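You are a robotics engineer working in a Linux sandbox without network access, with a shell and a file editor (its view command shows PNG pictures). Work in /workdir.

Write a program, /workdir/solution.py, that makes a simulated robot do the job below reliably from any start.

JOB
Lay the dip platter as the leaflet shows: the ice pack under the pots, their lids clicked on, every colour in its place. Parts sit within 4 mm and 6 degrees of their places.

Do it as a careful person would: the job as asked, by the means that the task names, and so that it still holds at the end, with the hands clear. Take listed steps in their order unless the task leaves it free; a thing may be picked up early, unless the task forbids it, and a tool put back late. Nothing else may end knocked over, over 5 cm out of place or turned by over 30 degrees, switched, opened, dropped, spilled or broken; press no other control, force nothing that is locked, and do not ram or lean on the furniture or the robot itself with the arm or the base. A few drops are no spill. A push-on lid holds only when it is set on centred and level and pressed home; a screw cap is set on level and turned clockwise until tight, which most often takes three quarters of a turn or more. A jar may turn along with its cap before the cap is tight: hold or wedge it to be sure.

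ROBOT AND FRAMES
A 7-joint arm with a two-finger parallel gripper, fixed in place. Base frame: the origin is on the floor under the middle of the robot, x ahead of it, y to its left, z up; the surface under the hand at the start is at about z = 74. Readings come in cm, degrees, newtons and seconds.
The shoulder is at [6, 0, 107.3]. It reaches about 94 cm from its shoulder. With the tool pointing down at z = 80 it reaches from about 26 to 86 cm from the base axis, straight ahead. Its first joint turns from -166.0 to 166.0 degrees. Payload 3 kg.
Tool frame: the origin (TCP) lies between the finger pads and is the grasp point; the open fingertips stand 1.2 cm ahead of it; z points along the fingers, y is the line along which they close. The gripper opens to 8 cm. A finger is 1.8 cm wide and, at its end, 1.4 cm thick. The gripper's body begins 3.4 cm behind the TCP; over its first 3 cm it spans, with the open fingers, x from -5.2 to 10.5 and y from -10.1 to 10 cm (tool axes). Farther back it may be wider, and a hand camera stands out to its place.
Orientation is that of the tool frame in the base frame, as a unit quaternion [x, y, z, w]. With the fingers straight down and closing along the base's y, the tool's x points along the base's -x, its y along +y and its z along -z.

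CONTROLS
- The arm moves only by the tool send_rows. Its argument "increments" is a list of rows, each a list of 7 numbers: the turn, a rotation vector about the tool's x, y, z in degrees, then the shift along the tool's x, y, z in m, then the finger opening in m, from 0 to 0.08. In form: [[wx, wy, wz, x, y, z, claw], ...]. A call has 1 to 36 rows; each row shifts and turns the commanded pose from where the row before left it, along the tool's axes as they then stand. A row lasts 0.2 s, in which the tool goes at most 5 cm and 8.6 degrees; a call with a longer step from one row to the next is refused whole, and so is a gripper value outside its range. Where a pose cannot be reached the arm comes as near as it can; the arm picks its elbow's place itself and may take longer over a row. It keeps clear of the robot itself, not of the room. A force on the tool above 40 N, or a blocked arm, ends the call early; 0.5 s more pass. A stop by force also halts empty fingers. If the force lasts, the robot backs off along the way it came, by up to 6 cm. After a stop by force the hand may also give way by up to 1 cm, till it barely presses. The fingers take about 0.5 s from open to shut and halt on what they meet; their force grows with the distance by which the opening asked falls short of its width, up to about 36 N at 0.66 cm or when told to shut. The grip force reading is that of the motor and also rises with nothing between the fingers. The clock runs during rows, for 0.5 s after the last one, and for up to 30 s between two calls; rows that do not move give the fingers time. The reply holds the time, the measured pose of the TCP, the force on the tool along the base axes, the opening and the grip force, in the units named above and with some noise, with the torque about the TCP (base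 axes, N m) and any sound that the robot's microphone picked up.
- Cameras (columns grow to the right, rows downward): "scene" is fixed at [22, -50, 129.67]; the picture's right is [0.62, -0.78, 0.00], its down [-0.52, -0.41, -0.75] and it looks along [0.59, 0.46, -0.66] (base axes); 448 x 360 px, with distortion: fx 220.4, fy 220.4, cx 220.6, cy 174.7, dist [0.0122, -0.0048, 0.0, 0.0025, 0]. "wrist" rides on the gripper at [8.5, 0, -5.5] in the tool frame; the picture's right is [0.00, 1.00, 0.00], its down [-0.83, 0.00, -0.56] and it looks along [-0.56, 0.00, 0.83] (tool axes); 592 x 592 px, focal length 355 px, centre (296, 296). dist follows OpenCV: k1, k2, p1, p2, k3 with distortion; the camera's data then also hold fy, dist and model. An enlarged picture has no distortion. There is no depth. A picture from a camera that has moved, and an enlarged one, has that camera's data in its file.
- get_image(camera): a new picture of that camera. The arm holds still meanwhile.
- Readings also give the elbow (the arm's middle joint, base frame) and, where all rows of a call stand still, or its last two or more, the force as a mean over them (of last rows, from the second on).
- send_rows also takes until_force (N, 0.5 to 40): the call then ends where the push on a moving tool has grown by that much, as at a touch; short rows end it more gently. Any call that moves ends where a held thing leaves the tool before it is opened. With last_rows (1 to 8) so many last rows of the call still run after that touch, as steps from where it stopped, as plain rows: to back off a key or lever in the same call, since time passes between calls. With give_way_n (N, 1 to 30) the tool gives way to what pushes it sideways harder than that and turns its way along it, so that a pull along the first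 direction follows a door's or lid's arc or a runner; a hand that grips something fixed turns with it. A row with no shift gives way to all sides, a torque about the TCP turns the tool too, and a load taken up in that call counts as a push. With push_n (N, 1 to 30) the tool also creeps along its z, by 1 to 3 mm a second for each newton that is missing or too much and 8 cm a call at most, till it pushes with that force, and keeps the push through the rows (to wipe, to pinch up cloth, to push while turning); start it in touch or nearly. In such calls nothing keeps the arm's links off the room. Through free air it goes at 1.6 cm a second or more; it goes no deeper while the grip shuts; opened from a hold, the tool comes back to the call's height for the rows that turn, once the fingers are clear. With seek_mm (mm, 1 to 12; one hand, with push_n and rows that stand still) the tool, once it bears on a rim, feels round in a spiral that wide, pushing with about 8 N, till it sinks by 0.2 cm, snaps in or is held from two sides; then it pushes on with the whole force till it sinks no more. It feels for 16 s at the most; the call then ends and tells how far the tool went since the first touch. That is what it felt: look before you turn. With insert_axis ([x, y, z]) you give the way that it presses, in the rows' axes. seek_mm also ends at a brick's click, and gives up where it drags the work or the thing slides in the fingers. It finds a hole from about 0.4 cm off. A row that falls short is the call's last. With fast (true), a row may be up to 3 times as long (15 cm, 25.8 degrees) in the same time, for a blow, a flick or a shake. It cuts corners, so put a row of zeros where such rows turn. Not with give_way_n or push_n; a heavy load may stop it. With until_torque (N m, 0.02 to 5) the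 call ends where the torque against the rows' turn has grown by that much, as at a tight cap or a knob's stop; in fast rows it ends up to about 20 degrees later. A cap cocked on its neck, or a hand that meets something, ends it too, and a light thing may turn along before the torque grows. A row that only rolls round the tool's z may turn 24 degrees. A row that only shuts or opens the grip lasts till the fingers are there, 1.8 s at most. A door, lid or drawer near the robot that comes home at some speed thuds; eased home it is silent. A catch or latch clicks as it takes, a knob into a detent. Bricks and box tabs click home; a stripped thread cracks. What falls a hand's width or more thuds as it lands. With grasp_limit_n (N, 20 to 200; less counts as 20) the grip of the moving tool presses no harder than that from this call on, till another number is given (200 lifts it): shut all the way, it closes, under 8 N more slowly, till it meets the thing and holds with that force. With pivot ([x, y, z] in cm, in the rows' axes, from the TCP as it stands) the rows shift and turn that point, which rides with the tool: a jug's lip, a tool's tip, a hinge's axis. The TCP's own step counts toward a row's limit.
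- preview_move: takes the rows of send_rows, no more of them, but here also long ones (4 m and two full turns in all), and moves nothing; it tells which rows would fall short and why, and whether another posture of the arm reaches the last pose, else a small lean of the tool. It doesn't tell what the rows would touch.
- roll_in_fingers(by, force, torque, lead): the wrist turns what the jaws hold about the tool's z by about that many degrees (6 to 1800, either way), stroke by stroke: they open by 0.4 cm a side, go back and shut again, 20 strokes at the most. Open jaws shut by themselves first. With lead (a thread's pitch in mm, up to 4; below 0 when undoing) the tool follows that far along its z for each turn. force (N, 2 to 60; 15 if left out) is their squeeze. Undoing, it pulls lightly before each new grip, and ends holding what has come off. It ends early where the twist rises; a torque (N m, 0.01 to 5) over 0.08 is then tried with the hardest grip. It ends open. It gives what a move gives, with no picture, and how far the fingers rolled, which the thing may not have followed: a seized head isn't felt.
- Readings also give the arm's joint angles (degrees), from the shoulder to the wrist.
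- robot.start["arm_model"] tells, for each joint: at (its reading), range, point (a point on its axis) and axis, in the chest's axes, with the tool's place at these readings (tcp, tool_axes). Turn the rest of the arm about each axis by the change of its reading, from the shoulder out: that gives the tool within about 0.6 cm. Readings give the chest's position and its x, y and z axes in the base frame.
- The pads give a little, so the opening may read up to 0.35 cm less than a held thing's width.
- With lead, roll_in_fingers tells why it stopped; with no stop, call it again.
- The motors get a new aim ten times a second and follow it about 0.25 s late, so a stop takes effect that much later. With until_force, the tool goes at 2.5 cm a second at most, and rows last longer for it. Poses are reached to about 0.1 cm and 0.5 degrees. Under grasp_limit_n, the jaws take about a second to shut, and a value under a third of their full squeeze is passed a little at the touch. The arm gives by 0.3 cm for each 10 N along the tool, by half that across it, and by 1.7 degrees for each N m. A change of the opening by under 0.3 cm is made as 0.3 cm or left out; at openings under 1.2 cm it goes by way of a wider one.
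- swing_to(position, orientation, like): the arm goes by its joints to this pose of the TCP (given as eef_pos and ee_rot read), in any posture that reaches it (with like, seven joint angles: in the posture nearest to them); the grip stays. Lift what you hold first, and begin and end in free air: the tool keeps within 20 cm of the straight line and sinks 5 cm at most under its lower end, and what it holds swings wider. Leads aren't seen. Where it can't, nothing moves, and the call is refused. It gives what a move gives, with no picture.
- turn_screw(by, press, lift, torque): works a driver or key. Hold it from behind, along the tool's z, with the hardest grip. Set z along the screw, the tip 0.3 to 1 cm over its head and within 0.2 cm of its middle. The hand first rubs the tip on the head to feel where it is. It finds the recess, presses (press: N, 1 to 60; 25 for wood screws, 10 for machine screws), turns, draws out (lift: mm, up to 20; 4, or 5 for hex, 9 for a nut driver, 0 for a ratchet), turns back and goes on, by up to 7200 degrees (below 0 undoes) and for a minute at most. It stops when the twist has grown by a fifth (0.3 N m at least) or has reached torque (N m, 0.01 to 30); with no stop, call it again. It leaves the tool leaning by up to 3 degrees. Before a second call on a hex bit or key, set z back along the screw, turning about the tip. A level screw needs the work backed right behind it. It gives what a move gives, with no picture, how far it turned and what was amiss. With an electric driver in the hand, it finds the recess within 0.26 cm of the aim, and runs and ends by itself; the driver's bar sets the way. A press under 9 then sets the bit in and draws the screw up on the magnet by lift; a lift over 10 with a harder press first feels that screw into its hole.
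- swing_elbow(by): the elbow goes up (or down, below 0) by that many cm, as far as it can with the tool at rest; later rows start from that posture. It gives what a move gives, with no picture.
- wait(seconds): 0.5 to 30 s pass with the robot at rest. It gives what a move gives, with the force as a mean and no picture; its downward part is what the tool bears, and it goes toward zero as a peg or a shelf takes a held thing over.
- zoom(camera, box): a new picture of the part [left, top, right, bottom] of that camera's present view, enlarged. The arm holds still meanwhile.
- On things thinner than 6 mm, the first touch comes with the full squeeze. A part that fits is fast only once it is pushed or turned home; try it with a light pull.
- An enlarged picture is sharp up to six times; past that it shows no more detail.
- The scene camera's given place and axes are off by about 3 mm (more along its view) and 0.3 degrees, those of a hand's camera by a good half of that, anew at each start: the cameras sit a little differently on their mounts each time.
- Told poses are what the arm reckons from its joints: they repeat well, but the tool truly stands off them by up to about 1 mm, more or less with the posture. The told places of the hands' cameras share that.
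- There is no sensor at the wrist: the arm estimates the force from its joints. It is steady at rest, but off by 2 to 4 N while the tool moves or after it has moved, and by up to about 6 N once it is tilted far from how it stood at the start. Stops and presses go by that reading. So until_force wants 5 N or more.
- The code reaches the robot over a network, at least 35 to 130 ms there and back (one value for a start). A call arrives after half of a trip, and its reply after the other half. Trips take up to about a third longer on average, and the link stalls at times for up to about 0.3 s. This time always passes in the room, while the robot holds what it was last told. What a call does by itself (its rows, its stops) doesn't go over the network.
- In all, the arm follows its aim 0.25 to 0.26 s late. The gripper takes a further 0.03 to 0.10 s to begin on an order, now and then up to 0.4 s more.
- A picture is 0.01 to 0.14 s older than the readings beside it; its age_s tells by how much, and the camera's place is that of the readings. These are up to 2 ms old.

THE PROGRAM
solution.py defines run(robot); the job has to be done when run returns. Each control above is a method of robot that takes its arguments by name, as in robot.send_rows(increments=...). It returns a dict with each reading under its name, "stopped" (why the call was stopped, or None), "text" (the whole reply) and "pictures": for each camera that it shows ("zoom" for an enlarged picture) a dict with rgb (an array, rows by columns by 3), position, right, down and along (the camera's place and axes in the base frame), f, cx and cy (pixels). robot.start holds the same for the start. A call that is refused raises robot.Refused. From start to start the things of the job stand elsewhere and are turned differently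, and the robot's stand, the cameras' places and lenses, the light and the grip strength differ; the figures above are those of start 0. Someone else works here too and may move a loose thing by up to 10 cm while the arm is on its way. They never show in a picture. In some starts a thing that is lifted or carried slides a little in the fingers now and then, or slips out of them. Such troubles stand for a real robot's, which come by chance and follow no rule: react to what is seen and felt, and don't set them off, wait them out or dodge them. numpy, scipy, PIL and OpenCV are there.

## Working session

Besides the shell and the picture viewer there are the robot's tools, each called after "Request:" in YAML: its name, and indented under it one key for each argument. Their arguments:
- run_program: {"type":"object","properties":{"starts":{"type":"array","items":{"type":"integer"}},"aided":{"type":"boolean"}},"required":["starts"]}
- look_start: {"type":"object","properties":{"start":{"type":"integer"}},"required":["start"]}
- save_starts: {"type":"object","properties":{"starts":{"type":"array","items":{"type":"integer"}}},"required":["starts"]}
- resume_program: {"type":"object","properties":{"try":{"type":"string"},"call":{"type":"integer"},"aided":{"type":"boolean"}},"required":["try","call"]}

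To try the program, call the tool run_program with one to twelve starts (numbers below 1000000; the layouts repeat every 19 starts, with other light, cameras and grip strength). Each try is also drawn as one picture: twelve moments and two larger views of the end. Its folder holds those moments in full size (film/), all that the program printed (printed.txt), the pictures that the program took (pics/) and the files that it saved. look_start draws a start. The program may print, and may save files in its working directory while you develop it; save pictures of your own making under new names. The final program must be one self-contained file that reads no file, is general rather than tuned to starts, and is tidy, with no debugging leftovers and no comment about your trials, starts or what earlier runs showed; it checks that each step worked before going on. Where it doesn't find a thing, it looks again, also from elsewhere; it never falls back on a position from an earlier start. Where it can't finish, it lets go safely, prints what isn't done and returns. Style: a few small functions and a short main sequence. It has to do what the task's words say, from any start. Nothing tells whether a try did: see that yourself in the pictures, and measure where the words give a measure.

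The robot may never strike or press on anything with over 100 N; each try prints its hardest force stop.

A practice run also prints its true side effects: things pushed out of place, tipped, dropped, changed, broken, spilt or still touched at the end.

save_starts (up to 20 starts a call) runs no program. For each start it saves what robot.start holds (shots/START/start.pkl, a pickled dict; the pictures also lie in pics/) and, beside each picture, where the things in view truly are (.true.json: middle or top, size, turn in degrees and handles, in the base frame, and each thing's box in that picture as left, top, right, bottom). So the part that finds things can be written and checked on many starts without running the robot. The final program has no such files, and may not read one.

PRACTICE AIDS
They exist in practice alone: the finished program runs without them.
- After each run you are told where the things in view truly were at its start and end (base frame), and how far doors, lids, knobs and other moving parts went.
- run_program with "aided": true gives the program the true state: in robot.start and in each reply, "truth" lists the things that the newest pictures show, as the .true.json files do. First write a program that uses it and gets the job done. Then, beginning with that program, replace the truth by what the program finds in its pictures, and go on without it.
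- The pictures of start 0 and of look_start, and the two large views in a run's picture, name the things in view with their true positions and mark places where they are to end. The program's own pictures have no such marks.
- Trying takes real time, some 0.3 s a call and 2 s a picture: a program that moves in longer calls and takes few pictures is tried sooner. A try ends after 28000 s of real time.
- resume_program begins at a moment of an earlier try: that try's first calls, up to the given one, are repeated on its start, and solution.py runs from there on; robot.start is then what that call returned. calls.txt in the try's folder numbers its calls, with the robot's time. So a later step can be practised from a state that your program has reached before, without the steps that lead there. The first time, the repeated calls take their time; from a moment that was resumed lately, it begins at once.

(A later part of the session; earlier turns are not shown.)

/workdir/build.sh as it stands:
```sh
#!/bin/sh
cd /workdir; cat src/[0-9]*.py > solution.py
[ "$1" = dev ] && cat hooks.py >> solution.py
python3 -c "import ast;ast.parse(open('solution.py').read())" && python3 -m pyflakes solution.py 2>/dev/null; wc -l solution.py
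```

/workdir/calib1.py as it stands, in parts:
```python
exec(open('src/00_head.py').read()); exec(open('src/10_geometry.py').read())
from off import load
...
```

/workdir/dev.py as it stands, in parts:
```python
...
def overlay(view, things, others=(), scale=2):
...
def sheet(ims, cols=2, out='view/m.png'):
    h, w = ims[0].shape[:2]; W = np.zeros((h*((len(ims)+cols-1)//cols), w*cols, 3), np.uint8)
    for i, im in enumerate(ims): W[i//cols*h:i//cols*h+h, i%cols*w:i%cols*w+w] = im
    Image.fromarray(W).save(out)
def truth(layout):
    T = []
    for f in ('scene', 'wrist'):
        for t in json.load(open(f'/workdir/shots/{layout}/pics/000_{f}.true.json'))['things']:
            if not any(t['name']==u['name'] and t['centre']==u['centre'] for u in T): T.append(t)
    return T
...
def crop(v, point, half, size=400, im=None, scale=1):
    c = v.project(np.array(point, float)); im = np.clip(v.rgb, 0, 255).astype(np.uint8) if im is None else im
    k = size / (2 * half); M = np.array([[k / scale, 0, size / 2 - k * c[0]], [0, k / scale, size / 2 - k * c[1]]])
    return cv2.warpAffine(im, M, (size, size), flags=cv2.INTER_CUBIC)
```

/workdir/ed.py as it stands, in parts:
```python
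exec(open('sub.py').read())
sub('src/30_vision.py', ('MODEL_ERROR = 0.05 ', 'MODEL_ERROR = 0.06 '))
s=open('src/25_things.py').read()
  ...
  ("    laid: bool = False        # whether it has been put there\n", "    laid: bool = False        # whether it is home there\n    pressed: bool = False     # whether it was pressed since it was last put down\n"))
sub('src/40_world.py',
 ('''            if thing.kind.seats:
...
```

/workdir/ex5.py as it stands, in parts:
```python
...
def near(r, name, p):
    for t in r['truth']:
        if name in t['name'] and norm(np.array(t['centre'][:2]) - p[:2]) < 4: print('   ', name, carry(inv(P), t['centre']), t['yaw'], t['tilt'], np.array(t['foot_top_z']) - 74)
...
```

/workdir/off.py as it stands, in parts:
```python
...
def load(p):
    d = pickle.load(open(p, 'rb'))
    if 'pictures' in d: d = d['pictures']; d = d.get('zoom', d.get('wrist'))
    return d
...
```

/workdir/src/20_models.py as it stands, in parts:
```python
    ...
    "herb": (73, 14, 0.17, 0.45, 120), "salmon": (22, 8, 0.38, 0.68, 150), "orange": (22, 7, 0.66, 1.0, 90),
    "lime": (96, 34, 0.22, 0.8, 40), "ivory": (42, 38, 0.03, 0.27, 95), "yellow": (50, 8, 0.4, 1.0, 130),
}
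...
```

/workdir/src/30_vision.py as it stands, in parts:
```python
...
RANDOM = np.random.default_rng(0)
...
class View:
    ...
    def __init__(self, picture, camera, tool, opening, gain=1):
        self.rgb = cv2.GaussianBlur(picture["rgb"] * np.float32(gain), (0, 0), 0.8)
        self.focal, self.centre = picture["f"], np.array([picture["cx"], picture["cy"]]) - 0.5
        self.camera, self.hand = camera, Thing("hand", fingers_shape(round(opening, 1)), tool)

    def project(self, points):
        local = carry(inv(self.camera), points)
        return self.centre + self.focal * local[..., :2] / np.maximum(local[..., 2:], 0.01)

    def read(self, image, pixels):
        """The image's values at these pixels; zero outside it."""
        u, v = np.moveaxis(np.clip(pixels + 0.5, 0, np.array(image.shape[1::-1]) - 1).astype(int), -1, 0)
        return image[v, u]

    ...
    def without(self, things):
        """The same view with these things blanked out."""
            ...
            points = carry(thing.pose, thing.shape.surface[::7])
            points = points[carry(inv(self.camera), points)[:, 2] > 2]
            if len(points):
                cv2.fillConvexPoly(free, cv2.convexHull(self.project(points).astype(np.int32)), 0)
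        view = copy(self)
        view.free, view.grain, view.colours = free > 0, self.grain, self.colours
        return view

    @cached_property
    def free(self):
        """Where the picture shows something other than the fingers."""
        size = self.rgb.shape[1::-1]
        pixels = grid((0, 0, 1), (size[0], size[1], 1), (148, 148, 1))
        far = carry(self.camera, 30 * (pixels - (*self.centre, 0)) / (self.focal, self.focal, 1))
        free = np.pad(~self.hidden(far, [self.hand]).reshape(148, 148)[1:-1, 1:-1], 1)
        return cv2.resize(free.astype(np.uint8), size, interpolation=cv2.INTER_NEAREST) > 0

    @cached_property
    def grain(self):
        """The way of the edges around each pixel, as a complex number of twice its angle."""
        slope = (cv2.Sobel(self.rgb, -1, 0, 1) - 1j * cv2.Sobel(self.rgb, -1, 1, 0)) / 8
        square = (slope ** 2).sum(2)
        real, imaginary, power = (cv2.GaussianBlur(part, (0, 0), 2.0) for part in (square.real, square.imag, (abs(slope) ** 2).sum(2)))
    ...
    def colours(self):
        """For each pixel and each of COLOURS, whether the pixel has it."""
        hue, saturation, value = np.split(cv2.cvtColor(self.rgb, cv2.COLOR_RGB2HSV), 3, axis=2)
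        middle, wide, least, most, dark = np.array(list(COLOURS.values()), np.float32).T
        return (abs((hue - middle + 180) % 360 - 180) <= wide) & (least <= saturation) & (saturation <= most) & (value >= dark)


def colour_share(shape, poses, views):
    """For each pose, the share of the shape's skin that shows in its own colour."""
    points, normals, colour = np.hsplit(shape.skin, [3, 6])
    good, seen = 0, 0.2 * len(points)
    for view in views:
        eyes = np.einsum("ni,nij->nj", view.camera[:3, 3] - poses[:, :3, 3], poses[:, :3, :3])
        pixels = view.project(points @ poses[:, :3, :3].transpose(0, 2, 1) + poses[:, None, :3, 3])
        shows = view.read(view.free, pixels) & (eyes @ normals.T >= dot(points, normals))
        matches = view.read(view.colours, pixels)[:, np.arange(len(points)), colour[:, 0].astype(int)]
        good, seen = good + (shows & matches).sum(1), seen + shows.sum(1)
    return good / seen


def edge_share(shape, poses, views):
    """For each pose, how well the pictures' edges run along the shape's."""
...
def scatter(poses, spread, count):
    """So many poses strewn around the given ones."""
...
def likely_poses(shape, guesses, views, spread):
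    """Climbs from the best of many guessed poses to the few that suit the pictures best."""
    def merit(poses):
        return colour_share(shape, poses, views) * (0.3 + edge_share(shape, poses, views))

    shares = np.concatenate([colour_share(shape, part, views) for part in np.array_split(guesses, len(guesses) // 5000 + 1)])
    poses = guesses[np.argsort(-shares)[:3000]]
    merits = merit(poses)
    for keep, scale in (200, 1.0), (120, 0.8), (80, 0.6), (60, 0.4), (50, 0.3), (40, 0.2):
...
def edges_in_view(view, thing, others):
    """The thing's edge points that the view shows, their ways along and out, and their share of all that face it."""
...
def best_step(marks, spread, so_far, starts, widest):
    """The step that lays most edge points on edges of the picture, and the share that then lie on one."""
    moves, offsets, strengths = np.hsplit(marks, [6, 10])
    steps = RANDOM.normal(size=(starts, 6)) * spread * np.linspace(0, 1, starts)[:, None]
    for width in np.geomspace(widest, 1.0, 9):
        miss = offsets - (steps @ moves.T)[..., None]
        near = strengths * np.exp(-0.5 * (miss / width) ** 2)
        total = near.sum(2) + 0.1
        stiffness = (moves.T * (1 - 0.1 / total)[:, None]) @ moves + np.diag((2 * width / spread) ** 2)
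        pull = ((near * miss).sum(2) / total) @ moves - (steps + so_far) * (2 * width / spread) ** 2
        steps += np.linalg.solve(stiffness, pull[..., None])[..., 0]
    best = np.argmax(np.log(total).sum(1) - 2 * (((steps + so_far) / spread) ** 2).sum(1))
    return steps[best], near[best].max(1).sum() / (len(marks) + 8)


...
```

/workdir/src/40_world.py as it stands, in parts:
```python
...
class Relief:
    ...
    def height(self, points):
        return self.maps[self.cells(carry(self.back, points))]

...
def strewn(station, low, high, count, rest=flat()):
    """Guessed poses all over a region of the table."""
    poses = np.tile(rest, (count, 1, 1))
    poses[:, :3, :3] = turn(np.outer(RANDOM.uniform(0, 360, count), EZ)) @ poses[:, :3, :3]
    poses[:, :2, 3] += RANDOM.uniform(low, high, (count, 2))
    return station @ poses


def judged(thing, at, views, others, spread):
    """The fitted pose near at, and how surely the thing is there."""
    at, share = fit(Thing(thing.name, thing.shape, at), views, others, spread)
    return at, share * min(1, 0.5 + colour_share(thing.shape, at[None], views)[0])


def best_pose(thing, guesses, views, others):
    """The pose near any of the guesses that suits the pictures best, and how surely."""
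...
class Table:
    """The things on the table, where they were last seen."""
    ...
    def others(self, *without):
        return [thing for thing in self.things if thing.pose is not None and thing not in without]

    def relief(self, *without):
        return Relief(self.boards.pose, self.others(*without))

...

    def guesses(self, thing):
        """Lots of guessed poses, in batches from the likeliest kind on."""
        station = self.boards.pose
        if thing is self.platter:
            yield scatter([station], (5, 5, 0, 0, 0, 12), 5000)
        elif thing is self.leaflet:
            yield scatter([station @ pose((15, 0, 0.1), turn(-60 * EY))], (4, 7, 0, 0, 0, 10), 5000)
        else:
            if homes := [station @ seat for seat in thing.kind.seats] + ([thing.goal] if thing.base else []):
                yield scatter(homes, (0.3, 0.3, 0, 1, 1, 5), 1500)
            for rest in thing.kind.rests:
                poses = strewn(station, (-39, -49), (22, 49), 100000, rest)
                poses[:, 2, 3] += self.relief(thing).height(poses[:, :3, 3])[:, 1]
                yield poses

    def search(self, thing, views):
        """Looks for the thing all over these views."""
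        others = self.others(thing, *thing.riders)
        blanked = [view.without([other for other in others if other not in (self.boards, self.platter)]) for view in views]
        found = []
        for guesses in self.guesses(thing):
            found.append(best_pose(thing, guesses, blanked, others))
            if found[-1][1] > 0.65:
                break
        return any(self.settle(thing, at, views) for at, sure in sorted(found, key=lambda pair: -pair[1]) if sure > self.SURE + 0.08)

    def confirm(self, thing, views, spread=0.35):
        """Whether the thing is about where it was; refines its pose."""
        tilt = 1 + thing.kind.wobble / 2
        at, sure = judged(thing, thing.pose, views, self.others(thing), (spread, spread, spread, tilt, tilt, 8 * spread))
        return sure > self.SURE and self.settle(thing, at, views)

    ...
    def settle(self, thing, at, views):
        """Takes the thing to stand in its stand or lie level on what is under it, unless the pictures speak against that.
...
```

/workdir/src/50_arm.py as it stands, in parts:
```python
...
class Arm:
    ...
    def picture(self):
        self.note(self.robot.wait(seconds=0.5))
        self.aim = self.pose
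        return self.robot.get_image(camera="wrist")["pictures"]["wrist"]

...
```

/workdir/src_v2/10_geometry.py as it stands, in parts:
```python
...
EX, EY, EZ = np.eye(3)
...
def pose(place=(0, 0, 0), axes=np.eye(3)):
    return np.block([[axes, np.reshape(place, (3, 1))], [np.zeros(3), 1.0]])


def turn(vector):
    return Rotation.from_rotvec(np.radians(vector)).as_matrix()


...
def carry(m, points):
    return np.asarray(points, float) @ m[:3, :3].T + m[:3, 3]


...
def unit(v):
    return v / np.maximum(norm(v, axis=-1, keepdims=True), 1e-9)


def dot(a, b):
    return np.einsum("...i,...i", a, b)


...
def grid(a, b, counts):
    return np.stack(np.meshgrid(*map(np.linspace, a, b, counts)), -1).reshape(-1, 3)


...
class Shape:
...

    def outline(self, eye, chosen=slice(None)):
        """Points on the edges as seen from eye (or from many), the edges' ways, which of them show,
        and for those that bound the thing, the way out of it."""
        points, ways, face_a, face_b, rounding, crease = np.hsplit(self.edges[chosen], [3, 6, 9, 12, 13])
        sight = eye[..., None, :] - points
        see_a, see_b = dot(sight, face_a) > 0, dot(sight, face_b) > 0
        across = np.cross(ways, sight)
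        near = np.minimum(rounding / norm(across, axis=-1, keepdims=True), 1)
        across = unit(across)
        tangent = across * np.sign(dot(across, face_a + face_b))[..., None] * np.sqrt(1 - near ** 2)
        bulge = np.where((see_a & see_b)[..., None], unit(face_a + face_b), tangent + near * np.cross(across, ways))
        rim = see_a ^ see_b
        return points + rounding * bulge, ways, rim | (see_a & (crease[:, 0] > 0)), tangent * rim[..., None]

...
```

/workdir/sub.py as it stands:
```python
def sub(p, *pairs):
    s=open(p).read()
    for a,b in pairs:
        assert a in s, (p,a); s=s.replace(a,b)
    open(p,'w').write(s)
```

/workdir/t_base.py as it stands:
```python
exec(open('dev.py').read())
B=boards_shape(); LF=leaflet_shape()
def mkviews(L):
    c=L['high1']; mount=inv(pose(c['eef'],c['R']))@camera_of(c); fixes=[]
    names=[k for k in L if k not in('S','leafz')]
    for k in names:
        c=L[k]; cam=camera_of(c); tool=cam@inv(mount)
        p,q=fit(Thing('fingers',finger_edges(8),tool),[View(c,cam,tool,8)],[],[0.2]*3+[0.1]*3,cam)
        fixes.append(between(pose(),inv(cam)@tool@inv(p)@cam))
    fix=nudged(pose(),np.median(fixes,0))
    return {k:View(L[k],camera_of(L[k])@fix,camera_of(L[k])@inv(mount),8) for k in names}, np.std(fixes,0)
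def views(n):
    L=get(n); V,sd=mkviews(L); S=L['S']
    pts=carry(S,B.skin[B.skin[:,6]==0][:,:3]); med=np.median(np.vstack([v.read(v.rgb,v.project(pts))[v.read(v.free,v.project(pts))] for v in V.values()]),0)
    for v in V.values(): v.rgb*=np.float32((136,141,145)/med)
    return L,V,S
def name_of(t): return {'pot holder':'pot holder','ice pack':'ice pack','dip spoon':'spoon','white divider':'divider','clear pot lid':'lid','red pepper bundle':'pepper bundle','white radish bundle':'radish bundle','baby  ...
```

View /workdir/view/m.png

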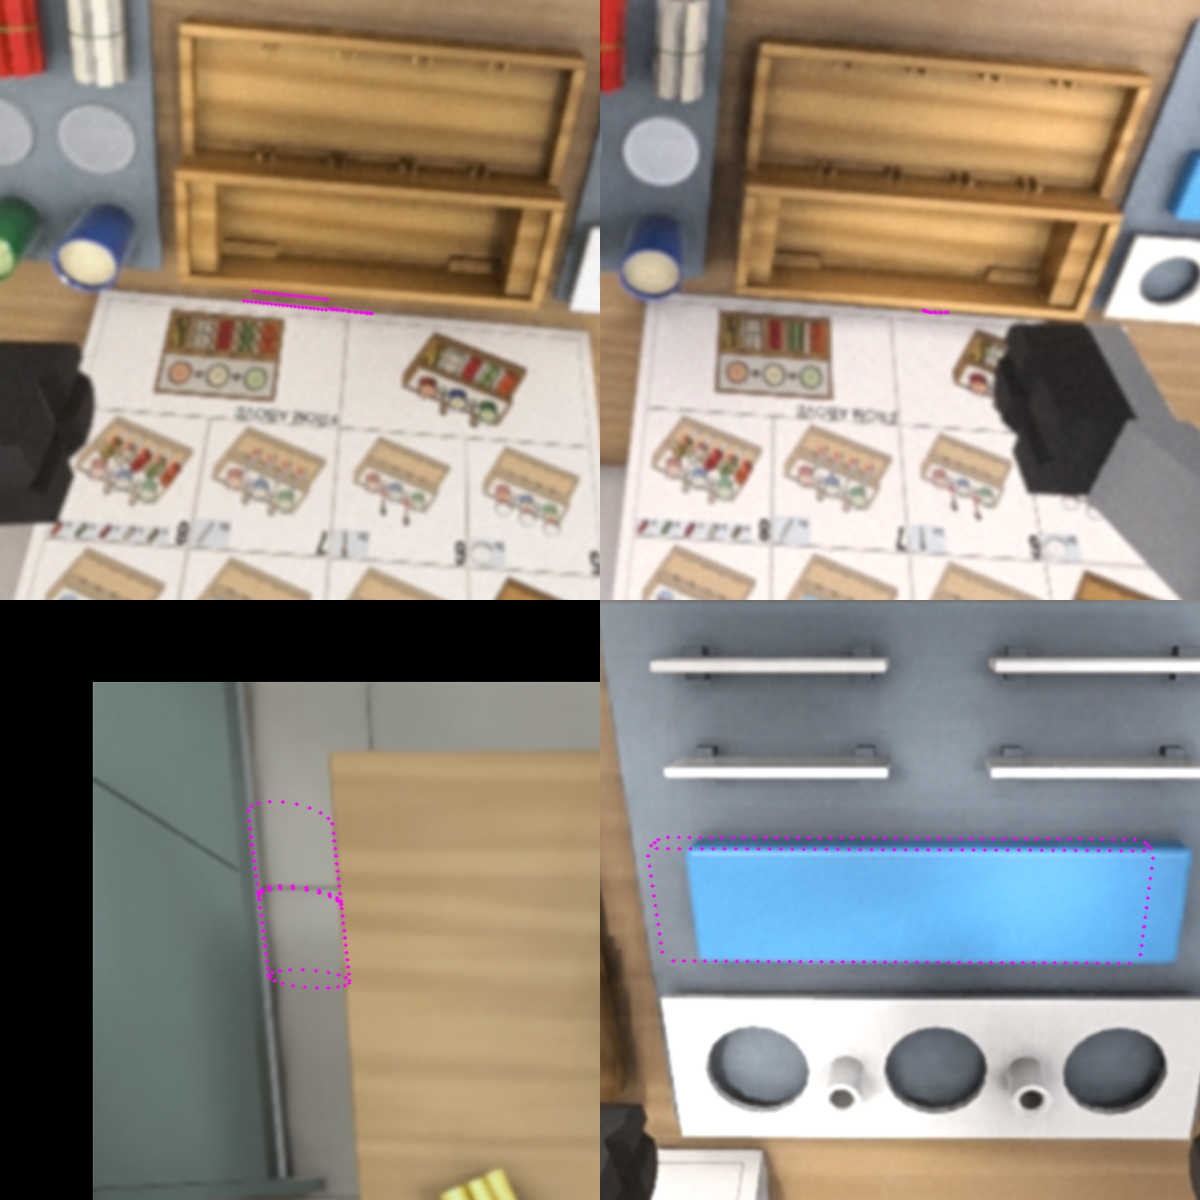

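```bash
cd /workdir && export OMP_NUM_THREADS=1 && cp -r src src_v3 && python3 - <<'E'
exec(open('sub.py').read())
sub('src/30_vision.py',
('''    """The step that lays most edge points on edges of the picture, and the share that then lie on one."""''',
 '''    """The step that lays most edge points on edges of the picture, and the share that then lie on one;
    in that share, few edges that run one way count as much as many that run another."""'''),
('''    return steps[best], near[best].max(1).sum() / (len(marks) + 8)''',
 '''    ways = unit(moves[:, :3])
    weights = dot(ways @ inv(ways.T @ ways + (4 + len(ways) / 12) * np.eye(3)), ways)
    return steps[best], near[best].max(1) @ weights / max(weights.sum(), 1.6)'''),
('''def colour_share(shape, poses, views):
    """For each pose, the share of the shape's skin that shows in its own colour."""
    points, normals, colour = np.hsplit(shape.skin, [3, 6])''',
'''def colour_share(skin, poses, views):
    """For each pose, the share of the skin that shows in its own colour."""
    points, normals, colour = np.hsplit(skin, [3, 6])'''),
('''    def merit(poses):
        return colour_share(shape, poses, views) * (0.3 + edge_share(shape, poses, views))

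    shares = np.concatenate([colour_share(shape, part, views) for part in np.array_split(guesses, len(guesses) // 5000 + 1)])
    poses = guesses[np.argsort(-shares)[:3000]]
''','''    def contrast(poses):
        return colour_share(shape.skin, poses, views) * (1 - 0.6 * colour_share(shape.halo, poses, views))

    def merit(poses):
        return contrast(poses) * (0.3 + edge_share(shape, poses, views))

    shares = np.concatenate([contrast(part) for part in np.array_split(guesses, len(guesses) // 5000 + 1)])
    poses = guesses[np.argsort(-shares)[:3000]]
'''))
sub('src/10_geometry.py',
('''    def outline(self, eye''','''    @cached_property
    def halo(self):
        """Points around the shape, painted like it."""
        corners = grid(self.surface.min(0) - 1.2, self.surface.max(0) + 1.2, (2, 2, 2))
        return np.column_stack([corners, 0 * corners, np.full(8, self.skin[0, 6])])

    def outline(self, eye'''))
sub('src/40_world.py',
('colour_share(thing.shape, at[None]','colour_share(thing.shape.skin, at[None]'),
('''        """Lots of guessed poses, in batches from the likeliest kind on."""''','''        """Lots of guessed poses, in batches from the likeliest kind on, and how much each batch is favoured."""'''),
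('(5, 5, 0, 0, 0, 12), 5000)','(5, 5, 0, 0, 0, 12), 5000), 0'),
('(4, 7, 0, 0, 0, 10), 5000)','(4, 7, 0, 0, 0, 10), 5000), 0'),
('(0.3, 0.3, 0, 1, 1, 5), 1500)','(0.3, 0.3, 0, 1, 1, 5), 1500), 0.12'),
('''                poses = strewn(station, (-39, -49), (22, 49), 100000, rest)
''','''                poses = strewn(station, (-39, -46), (22, 46), 100000, rest)
                if thing.pose is not None:
                    poses[::2, :2, 3] = thing.pose[:2, 3] + RANDOM.normal(0, 7, (50000, 2))
'''),
('                yield poses\n','                yield poses, 0\n'),
('''        for guesses in self.guesses(thing):
            found.append(best_pose(thing, guesses, blanked, others))
            if found[-1][1] > 0.65:
                break
        return any(self.settle(thing, at, views) for at, sure in sorted(found, key=lambda pair: -pair[1]) if sure > self.SURE + 0.08)''',
'''        for guesses, favour in self.guesses(thing):
            at, sure = best_pose(thing, guesses, blanked, others)
            found += [(sure + favour, at)] * int(sure > self.SURE + 0.08)
            if sure + favour > 0.65:
                break
        return any(self.settle(thing, at, views) for _, at in sorted(found, key=lambda pair: -pair[0]))'''))
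E
cat > t_all.py <<'E'
exec(open('t_base.py').read())
_j=judged; J=[]
def judged(*a):
    r=_j(*a); J.append(round(float(r[1]),2)); return r
for n in map(int,sys.argv[1:]):
    t0=time.time(); L,V,S=views(n); tb=Table(); tb.boards.pose=S; vs=[V[k] for k in ('high1','left','plat','right','front')]
    out=[]; sc=[]; old=pickle.load(open(f'/tmp/old/tb{n}.pkl','rb')); T=truth(n-19)
    for t in tb.things[1:]:
        J.clear()
        if not tb.search(t,vs): out.append('MISSING %s %s'%(t.name,J)); continue
        sc.append(max(J[-2:])); m=t.shape.surface.mean(0)
        d=min(norm(carry(t.pose,m)-carry(p,m)) for u,p in zip(tb.things,old) if u.name==t.name and p is not None)
        d2=min([norm((carry(t.pose,m)-u['centre'])[:2]) for u in T if name_of(u)==t.name]+[99])
        if d>0.5 and d2>0.4: out.append('%s %.2f/%.2f %s'%(t.name,d,d2,J))
    pickle.dump([t.pose for t in tb.things],open(f'/tmp/tb{n}.pkl','wb'))
    print(n-19,'%.0fs'%(time.time()-t0),' '.join('%d'%(100*s) for s in sc),out,flush=True)
E
(python3 t_all.py 19 20 21 22 23 24 25 26 27 28 > /tmp/a1.txt 2>&1 &) ; timeout 560 python3 t_all.py 29 30 31 32 33 34 35 36 37 > /tmp/a2.txt 2>&1; sleep 15; cat /tmp/a1.txt /tmp/a2.txt
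```

```text
0 68s 79 74 83 80 62 63 62 82 80 80 70 60 84 88 83 82 68 59 66 70 68 ['red pot 0.97/0.51 [0.62, 0.61, 0.62, 0.62, 0.61, 0.45, 0.21, 0.37, 0.51, 0.39, 0.59, 0.62]']
1 55s 82 70 87 84 69 70 69 79 79 78 77 66 84 87 85 84 71 61 72 74 70 []
2 54s 82 72 81 82 66 69 71 83 81 81 76 64 85 81 79 78 71 67 72 72 73 []
3 53s 76 70 71 72 70 73 67 79 79 77 69 73 82 85 64 70 76 69 77 77 78 []
4 57s 81 73 87 80 61 62 64 86 86 81 72 57 84 84 79 81 71 51 72 72 73 []
5 56s 80 66 84 81 65 68 57 85 84 78 69 68 77 79 82 79 64 59 68 75 68 []
6 53s 88 76 88 90 74 79 69 86 84 83 81 66 87 85 86 85 73 76 72 77 ['cucumber bundle 13.86/13.79 [0.74, 0.74, 0.72, 0.63, 0.76, 0.76, 0.71]', 'MISSING corn bundle [0.28, 0.33, 0.23, 0.24, 0.22]']
7 52s 86 73 86 87 70 74 63 83 86 84 79 78 89 89 89 90 68 63 74 75 68 ['divider 0.62/13.10 [0.89, 0.92, 0.91, 0.85, 0.63, 0.43, 0.89]']
8 48s 82 68 89 87 69 68 67 85 81 86 75 63 87 88 82 86 71 63 73 69 74 []
10 81s 82 68 83 77 60 66 54 83 79 83 71 65 82 87 64 51 72 59 74 68 68 ['divider 43.71/43.61 [0.34, 0.35, 0.52, 0.25, 0.44, 0.41, 0.48, 0.42, 0.51, 0.61, 0.45, 0.5, 0.23, 0.34, 0.55, 0.29, 0.32, 0.51]']
11 56s 85 68 87 88 68 69 66 90 87 87 70 73 89 85 78 88 65 66 74 76 74 []
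12 54s 87 74 87 87 72 74 72 85 84 86 77 69 91 89 87 89 73 70 73 80 72 []
13 52s 87 78 88 88 74 76 78 87 87 87 78 80 83 87 82 88 68 67 69 78 81 []
14 52s 84 73 88 85 68 71 69 85 85 83 72 75 88 86 90 85 73 60 73 79 69 []
15 56s 85 72 89 86 62 69 70 86 85 83 73 70 86 89 89 83 71 71 71 76 75 []
16 59s 85 76 86 87 64 68 52 86 86 85 78 70 82 86 84 81 70 63 69 79 74 ['red pot 1.39/0.81 [0.63, 0.61, 0.64, 0.63, 0.64, 0.42, 0.39, 0.37, 0.38, 0.45, 0.52]']
17 61s 80 74 88 77 61 63 56 80 84 83 67 65 86 83 82 82 67 57 72 71 64 []
18 51s 84 70 82 85 62 69 69 86 83 82 74 73 83 88 85 86 69 63 70 77 68 []
```

```bash
cd /workdir && export OMP_NUM_THREADS=1 && tail -1 /tmp/a1.txt; cat > t_h.py <<'E'
exec(open('t_base.py').read())
ims=[]
for n,key in ((25,'cucumber'),(29,'divider'),(35,'red pot')):
    L,V,S=views(n); tb=Table(); vs=[V[k] for k in ('high1','left','plat','right','front')]
    new=pickle.load(open(f'/tmp/tb{n}.pkl','rb'))
    for t,q in zip(tb.things,new): t.pose=q
    t=[t for t in tb.things if key in t.name][-1]
    print(n-19,(inv(S)@t.pose)[:3,3],[colour_share(t.shape.skin,t.pose[None],[v]) for v in vs])
    v=max(vs,key=lambda v:len(edges_in_view(v,t,[v.hand]+tb.others(t))[0]))
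    ims.append(crop(v,carry(t.pose,t.shape.surface.mean(0)),150,600,overlay(v,[t],tb.others(t)),2))
    if key=='divider': ims.append(cv2.resize(overlay(V['left'],tb.others()),(600,600)))
    if key=='cucumber':
        for v in vs: print(cv2.cvtColor(v.read(v.rgb,v.project(carry(t.pose,t.shape.skin[:,:3])))[None],cv2.COLOR_RGB2HSV)[0,:,0].round())
sheet(ims)
E
python3 t_h.py
```

```text
9 51s 81 69 85 81 64 67 65 87 84 84 74 72 81 78 76 72 62 56 65 72 77 []
6 [-22.85 -33.84   0.  ] [array([0.]), array([0.]), array([0.]), array([0.23]), array([0.56])]
[46. 48. 49. 49. 49. 48. 47. 48. 48. 49. 48. 39.]
[34. 36. 35. 35. 35. 35. 35. 34. 35. 35. 35. 35.]
[35. 34. 34. 34. 34. 34. 34. 34. 34. 34. 34. 34.]
[51. 53. 54. 51. 33. 35. 62. 56. 45. 56. 70. 56.]
[65. 64. 64. 58. 57. 57. 59. 62. 64. 66. 66. 69.]
10 [ -8.56 -18.25   1.59] [array([0.76]), array([0.]), array([0.35]), array([0.35]), array([0.42])]
16 [ 12.01 -37.39   0.78] [array([0.41]), array([0.]), array([0.]), array([0.62]), array([0.48])]
```

View /workdir/view/m.png

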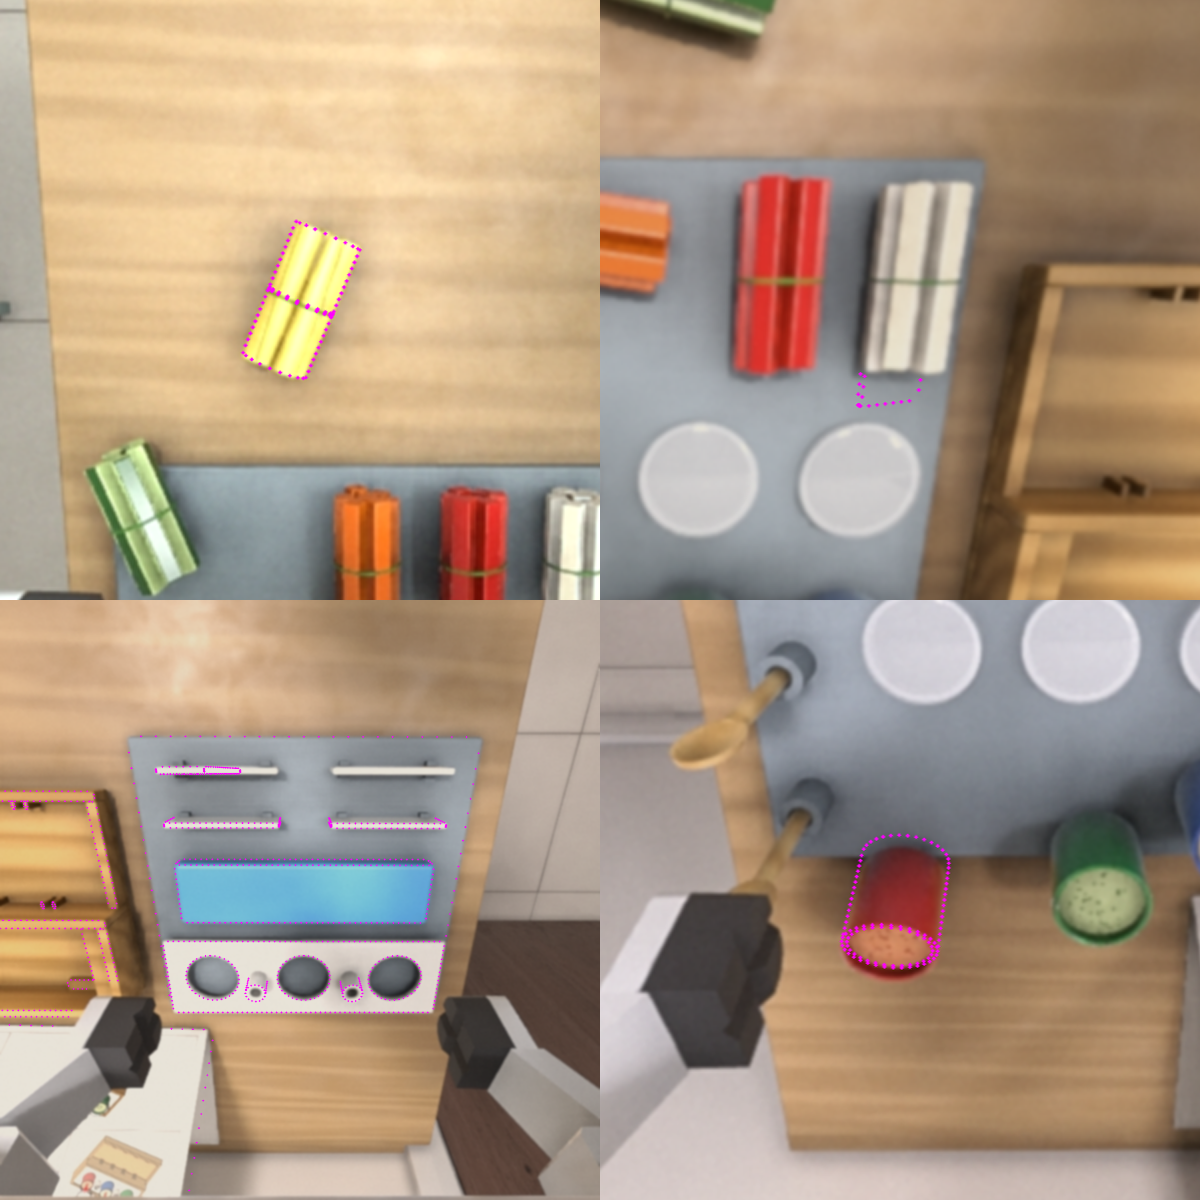

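```bash
cd /workdir && export OMP_NUM_THREADS=1 && cat > t_h.py <<'E'
exec(open('t_base.py').read())
_j=judged
def judged(*a):
    r=_j(*a); print('   %s %.2f col %.2f %s %s'%(a[0].name,r[1],colour_share(a[0].shape.skin,r[0][None],a[2])[0],(inv(S)@r[0])[:3,3],(inv(S)@r[0])[:3,2])); return r
for n in range(19):
    S=get(n+19)['S']; print(n,[(carry(inv(S),t['centre']),t['tilt']) for t in truth(n) if 'red dip' in t['name']])
for n,key in ((35,'red pot'),(19,'red pot')):
    L,V,S=views(n); tb=Table(); tb.boards.pose=S; vs=[V[k] for k in ('high1','left','plat','right','front')]
    new=pickle.load(open(f'/tmp/tb{n}.pkl','rb'))
    k=max(i for i,t in enumerate(tb.things) if key in t.name)
    for t,q in zip(tb.things[:k],new): t.pose=q
    print('==',n-19); t=tb.things[k]; tb.search(t,vs)
L,V,S=views(29); tb=Table(); tb.boards.pose=S; vs=[V[k] for k in ('high1','left','plat','right','front')]
t=tb.parts['dividers'][0]
for seat in t.kind.seats: judged(t,S@seat,vs,[tb.boards],(0.3,0.3,0.1,1,1,2))
E
python3 t_h.py
```

```text
0 [(array([ 11.4, -34.6,   3.4]), 0)]
1 [(array([  7.8, -35.5,   3.4]), 0)]
2 [(array([  7.8, -35.5,   3.4]), 0)]
3 [(array([ 14.1, -35.4,   3. ]), 12)]
4 [(array([  7.8, -35.5,   3.4]), 0)]
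5 [(array([ 13.1, -35. ,   3.2]), 19)]
6 [(array([ 13.3, -35.5,   3.1]), 17)]
7 [(array([ 10.7, -35.8,   3.4]), 0)]
8 [(array([ 13.24, -34.91,   3.1 ]), 17)]
9 [(array([ 13. , -35.2,   3.2]), 21)]
10 [(array([ 12.88, -36.25,   3.2 ]), 21)]
11 [(array([ 10.5, -35.4,   3.4]), 0)]
12 [(array([  9.7, -35.9,   3.4]), 0)]
13 [(array([  7.8, -35.5,   3.4]), 0)]
14 [(array([  9.7, -36.2,   3.4]), 0)]
15 [(array([  7.8, -35.5,   3.4]), 0)]
16 [(array([ 13.8, -37.6,   3. ]), 14)]
17 [(array([ 14., -38.,   3.]), 13)]
18 [(array([ 11.3, -36.5,   3.4]), 0)]
== 16
   red pot 0.62 col 0.68 [ 14.07 -37.92  -0.51] [0.23 0.01 0.97]
   red pot 0.64 col 0.71 [ 13.69 -37.87  -0.1 ] [0.24 0.03 0.97]
   red pot 0.62 col 0.80 [ 14.01 -37.9   -0.41] [0.23 0.01 0.97]
   red pot 0.64 col 0.68 [ 13.86 -37.87  -0.29] [0.24 0.01 0.97]
   red pot 0.63 col 0.73 [ 13.89 -37.82  -0.29] [ 0.23 -0.    0.97]
   red pot 0.46 col 0.56 [ 14.16 -34.74   1.85] [-0.24 -0.97  0.01]
   red pot 0.47 col 0.43 [ 14.33 -34.82   0.97] [-0.24 -0.97  0.02]
   red pot 0.42 col 0.67 [ 13.15 -34.1    2.38] [ 0.26 -0.9  -0.35]
   red pot 0.38 col 0.47 [ 13.13 -40.18   2.03] [ 0.26  0.94 -0.21]
   red pot 0.33 col 0.62 [ 15.17 -40.39   1.78] [ 0.    0.95 -0.32]
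   red pot 0.60 col 0.71 [ 13.27 -37.69   0.42] [0.24 0.01 0.97]
   red pot 0.45 col 0.53 [ 14.14 -37.73  -0.  ] [0. 0. 1.]
== 0
   red pot 0.62 col 0.81 [ 11.76 -34.75   0.22] [0.01 0.02 1.  ]
   red pot 0.61 col 0.84 [ 11.89 -34.73   0.14] [-0.    0.01  1.  ]
   red pot 0.61 col 0.71 [ 11.85 -34.73   0.34] [-0.02  0.02  1.  ]
   red pot 0.62 col 0.81 [ 11.67 -34.69   0.32] [0.01 0.01 1.  ]
   red pot 0.61 col 0.74 [ 10.96 -34.52   0.55] [0.08 0.   1.  ]
   red pot 0.50 col 0.65 [-10.36 -19.86   1.83] [-0.01 -0.95 -0.33]
   red pot 0.43 col 0.64 [-10.22 -20.69   3.53] [-0.13 -0.89 -0.43]
   red pot 0.44 col 0.57 [ -8.11 -20.78   2.2 ] [ 0.01 -0.99 -0.14]
   red pot 0.47 col 0.54 [-11.18 -19.63   4.6 ] [-0.03 -0.93 -0.37]
   red pot 0.47 col 0.51 [-10.84 -19.81   2.84] [ 0.03 -0.99 -0.11]
   red pot 0.60 col 0.73 [ 11.19 -34.57   0.61] [0.04 0.01 1.  ]
   red pot 0.57 col 0.78 [ 11.3  -34.52   0.8 ] [0. 0. 1.]
   divider 0.83 col 0.79 [-11.56  24.07   0.79] [0. 0. 1.]
   divider 0.81 col 0.83 [-11.55  37.04   0.82] [-0. -0.  1.]
   divider 0.87 col 0.80 [-7.54 24.11  0.8 ] [-0. -0.  1.]
   divider 0.82 col 0.83 [-7.52 37.05  0.79] [-0. -0.  1.]
```

```bash
cd /workdir && export OMP_NUM_THREADS=1 && python3 - <<'E'
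exec(open('sub.py').read())
s=open('src/40_world.py').read()
a=s.index('    def guesses(self'); b=s.index('    def confirm(self')
s=s[:a]+'''    def guesses(self, thing):
        """Lots of guessed poses, in a batch for each way that the thing can lie."""
        station = self.boards.pose
        if thing is self.platter:
            yield scatter([station], (5, 5, 0, 0, 0, 12), 5000)
        elif thing is self.leaflet:
            yield scatter([station @ pose((15, 0, 0.1), turn(-60 * EY))], (4, 7, 0, 0, 0, 10), 5000)
        else:
            for rest in thing.kind.rests:
                poses = strewn(station, (-39, -46), (22, 46), 100000, rest)
                if thing.pose is not None:
                    poses[::2, :2, 3] = thing.pose[:2, 3] + RANDOM.normal(0, 7, (50000, 2))
                poses[:, 2, 3] += self.relief(thing).height(poses[:, :3, 3])[:, 1]
                yield poses

    def search(self, thing, views):
        """Looks for the thing in its stands and in its place, then all over these views."""
        others = self.others(thing, *thing.riders)
        blanked = [view.without([other for other in others if other not in (self.boards, self.platter)]) for view in views]
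        homes = [self.boards.pose @ seat for seat in thing.kind.seats] + ([thing.goal] if thing.base else [])
        found = [judged(thing, home, blanked, others, (0.3, 0.3, 0.1, 1, 1, 2)) for home in homes]
        found = [(at, sure + 0.1) for at, sure in found]
        for guesses in self.guesses(thing):
            if found and max(sure for _, sure in found) > 0.65:
                break
            found.append(best_pose(thing, guesses, blanked, others))
        return any(self.settle(thing, at, views) for at, sure in sorted(found, key=lambda pair: -pair[1]) if sure > self.SURE + 0.12)

'''+s[b:]
open('src/40_world.py','w').write(s)
sub('src/30_vision.py',
('''        self.rgb = cv2.GaussianBlur(picture["rgb"] * np.float32(gain), (0, 0), 0.8)
''','''        self.rgb, self.glare = cv2.GaussianBlur(picture["rgb"] * np.float32(gain), (0, 0), 0.8), 255 * np.float32(np.min(gain))
'''),
('cv2.cvtColor(self.rgb, cv2.COLOR_RGB2HSV)','cv2.cvtColor(np.minimum(self.rgb, self.glare), cv2.COLOR_RGB2HSV)'))
sub('src/20_models.py',('"lime": (96, 34,','"lime": (98, 32,'),('"yellow": (50, 8, 0.4,','"yellow": (52, 10, 0.38,'))
sub('t_base.py',("    for v in V.values(): v.rgb*=np.float32((136,141,145)/med)","    for v in V.values(): v.rgb*=np.float32((136,141,145)/med); v.glare=np.float32(255*min((136,141,145)/med))"))
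E
(python3 t_all.py 19 20 21 22 23 24 25 26 27 28 > /tmp/a1.txt 2>&1 &) ; timeout 500 python3 t_all.py 29 30 31 32 33 34 35 36 37 > /tmp/a2.txt 2>&1; sleep 45; cat /tmp/a1.txt /tmp/a2.txt
```

```text
0 56s 79 74 83 80 62 63 62 82 80 80 70 61 88 84 84 81 66 59 68 70 68 ['red pot 0.97/0.51 [0.62, 0.61, 0.62, 0.62, 0.61, 0.45, 0.21, 0.37, 0.51, 0.39, 0.59, 0.62]']
1 47s 82 74 86 84 69 69 69 78 80 79 76 64 87 84 85 83 70 59 72 74 70 []
2 48s 82 72 82 82 65 70 71 82 81 81 76 64 86 82 79 77 68 67 72 73 73 []
3 47s 76 76 71 72 68 74 65 79 79 77 74 69 85 83 69 65 77 69 75 71 77 []
4 54s 81 73 86 80 62 63 64 85 86 81 72 59 82 86 83 79 71 53 73 73 73 []
5 50s 80 70 85 81 65 68 56 85 84 80 70 69 81 79 77 79 64 56 67 74 66 []
6 49s 88 76 88 90 74 78 70 86 85 84 81 66 88 86 86 85 73 73 70 77 73 []
7 49s 86 71 86 87 70 74 68 85 84 84 80 78 89 90 89 89 68 64 74 75 67 ['divider 0.61/13.10 [0.89, 0.89, 0.9, 0.9, 0.9, 0.89, 0.89]']
8 47s 82 68 91 87 69 68 65 85 80 85 75 63 88 86 87 84 72 63 74 69 75 []
10 47s 82 72 83 78 61 66 59 83 79 83 72 65 87 84 82 81 72 61 75 67 67 []
11 47s 85 69 85 87 67 68 66 89 87 87 73 70 90 88 85 80 67 66 74 77 75 []
12 47s 87 74 87 87 73 75 70 84 86 83 77 70 91 89 89 87 73 68 73 80 71 []
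13 48s 87 79 88 88 73 76 77 87 87 88 81 78 82 83 88 87 67 68 70 78 79 []
14 46s 84 73 88 86 69 70 69 85 84 84 75 72 89 88 87 85 73 60 73 79 70 []
15 50s 85 72 89 86 62 69 69 85 86 83 73 71 90 89 86 83 71 72 70 75 74 []
16 54s 85 76 85 87 65 68 59 86 85 85 78 69 86 84 83 81 67 63 67 79 71 []
17 57s 81 75 87 77 63 63 57 84 80 82 67 65 86 82 82 82 66 57 72 71 65 []
18 51s 84 76 83 86 60 69 68 85 82 83 74 73 87 86 85 82 71 65 70 78 66 []
```

```bash
cd /workdir && export OMP_NUM_THREADS=1 && ./build.sh dev && timeout 550 python3 t_plan.py 20 22 25 27 29 2>&1 | tail -40
```

```text
1492 solution.py
1
   20s
3
   21s
6
  red pot          [ 12.59 -35.52   0.54]  w 4.8 pick h -0 l 20 c 5.2 put h 45 l 38 c 7.3
  spoon            [  8.   -41.99   0.8 ]  w 2.4 pick h 0 l 15 c 1.2 put h 0 l 15 c 1.1
   23s
8
  red pot          [ 12.35 -35.05   0.65]  w 4.8 pick h 9 l 41 c 14.1 put h 135 l 53 c 15.2
  spoon            [  7.96 -42.07   0.8 ]  w 2.4 pick h 45 l 15 c 3.9 put h 45 l 15 c 1.1
   18s
10
  spoon            [  8.02 -41.9    0.8 ] PARK w 2.4 pick h 45 l 30 c 5.5 put h 30 l 46 c 10.8
  red pot          [ 11.98 -36.19   0.79] PARK w 4.8 pick h 209 l 39 c 12.9 put h -0 l 45 c 10.3
  spoon            [-28.29  -7.52   0.45]  w 2.4 pick h 30 l 37 c 7.4 put h 45 l 53 c 14.1
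   22s
```

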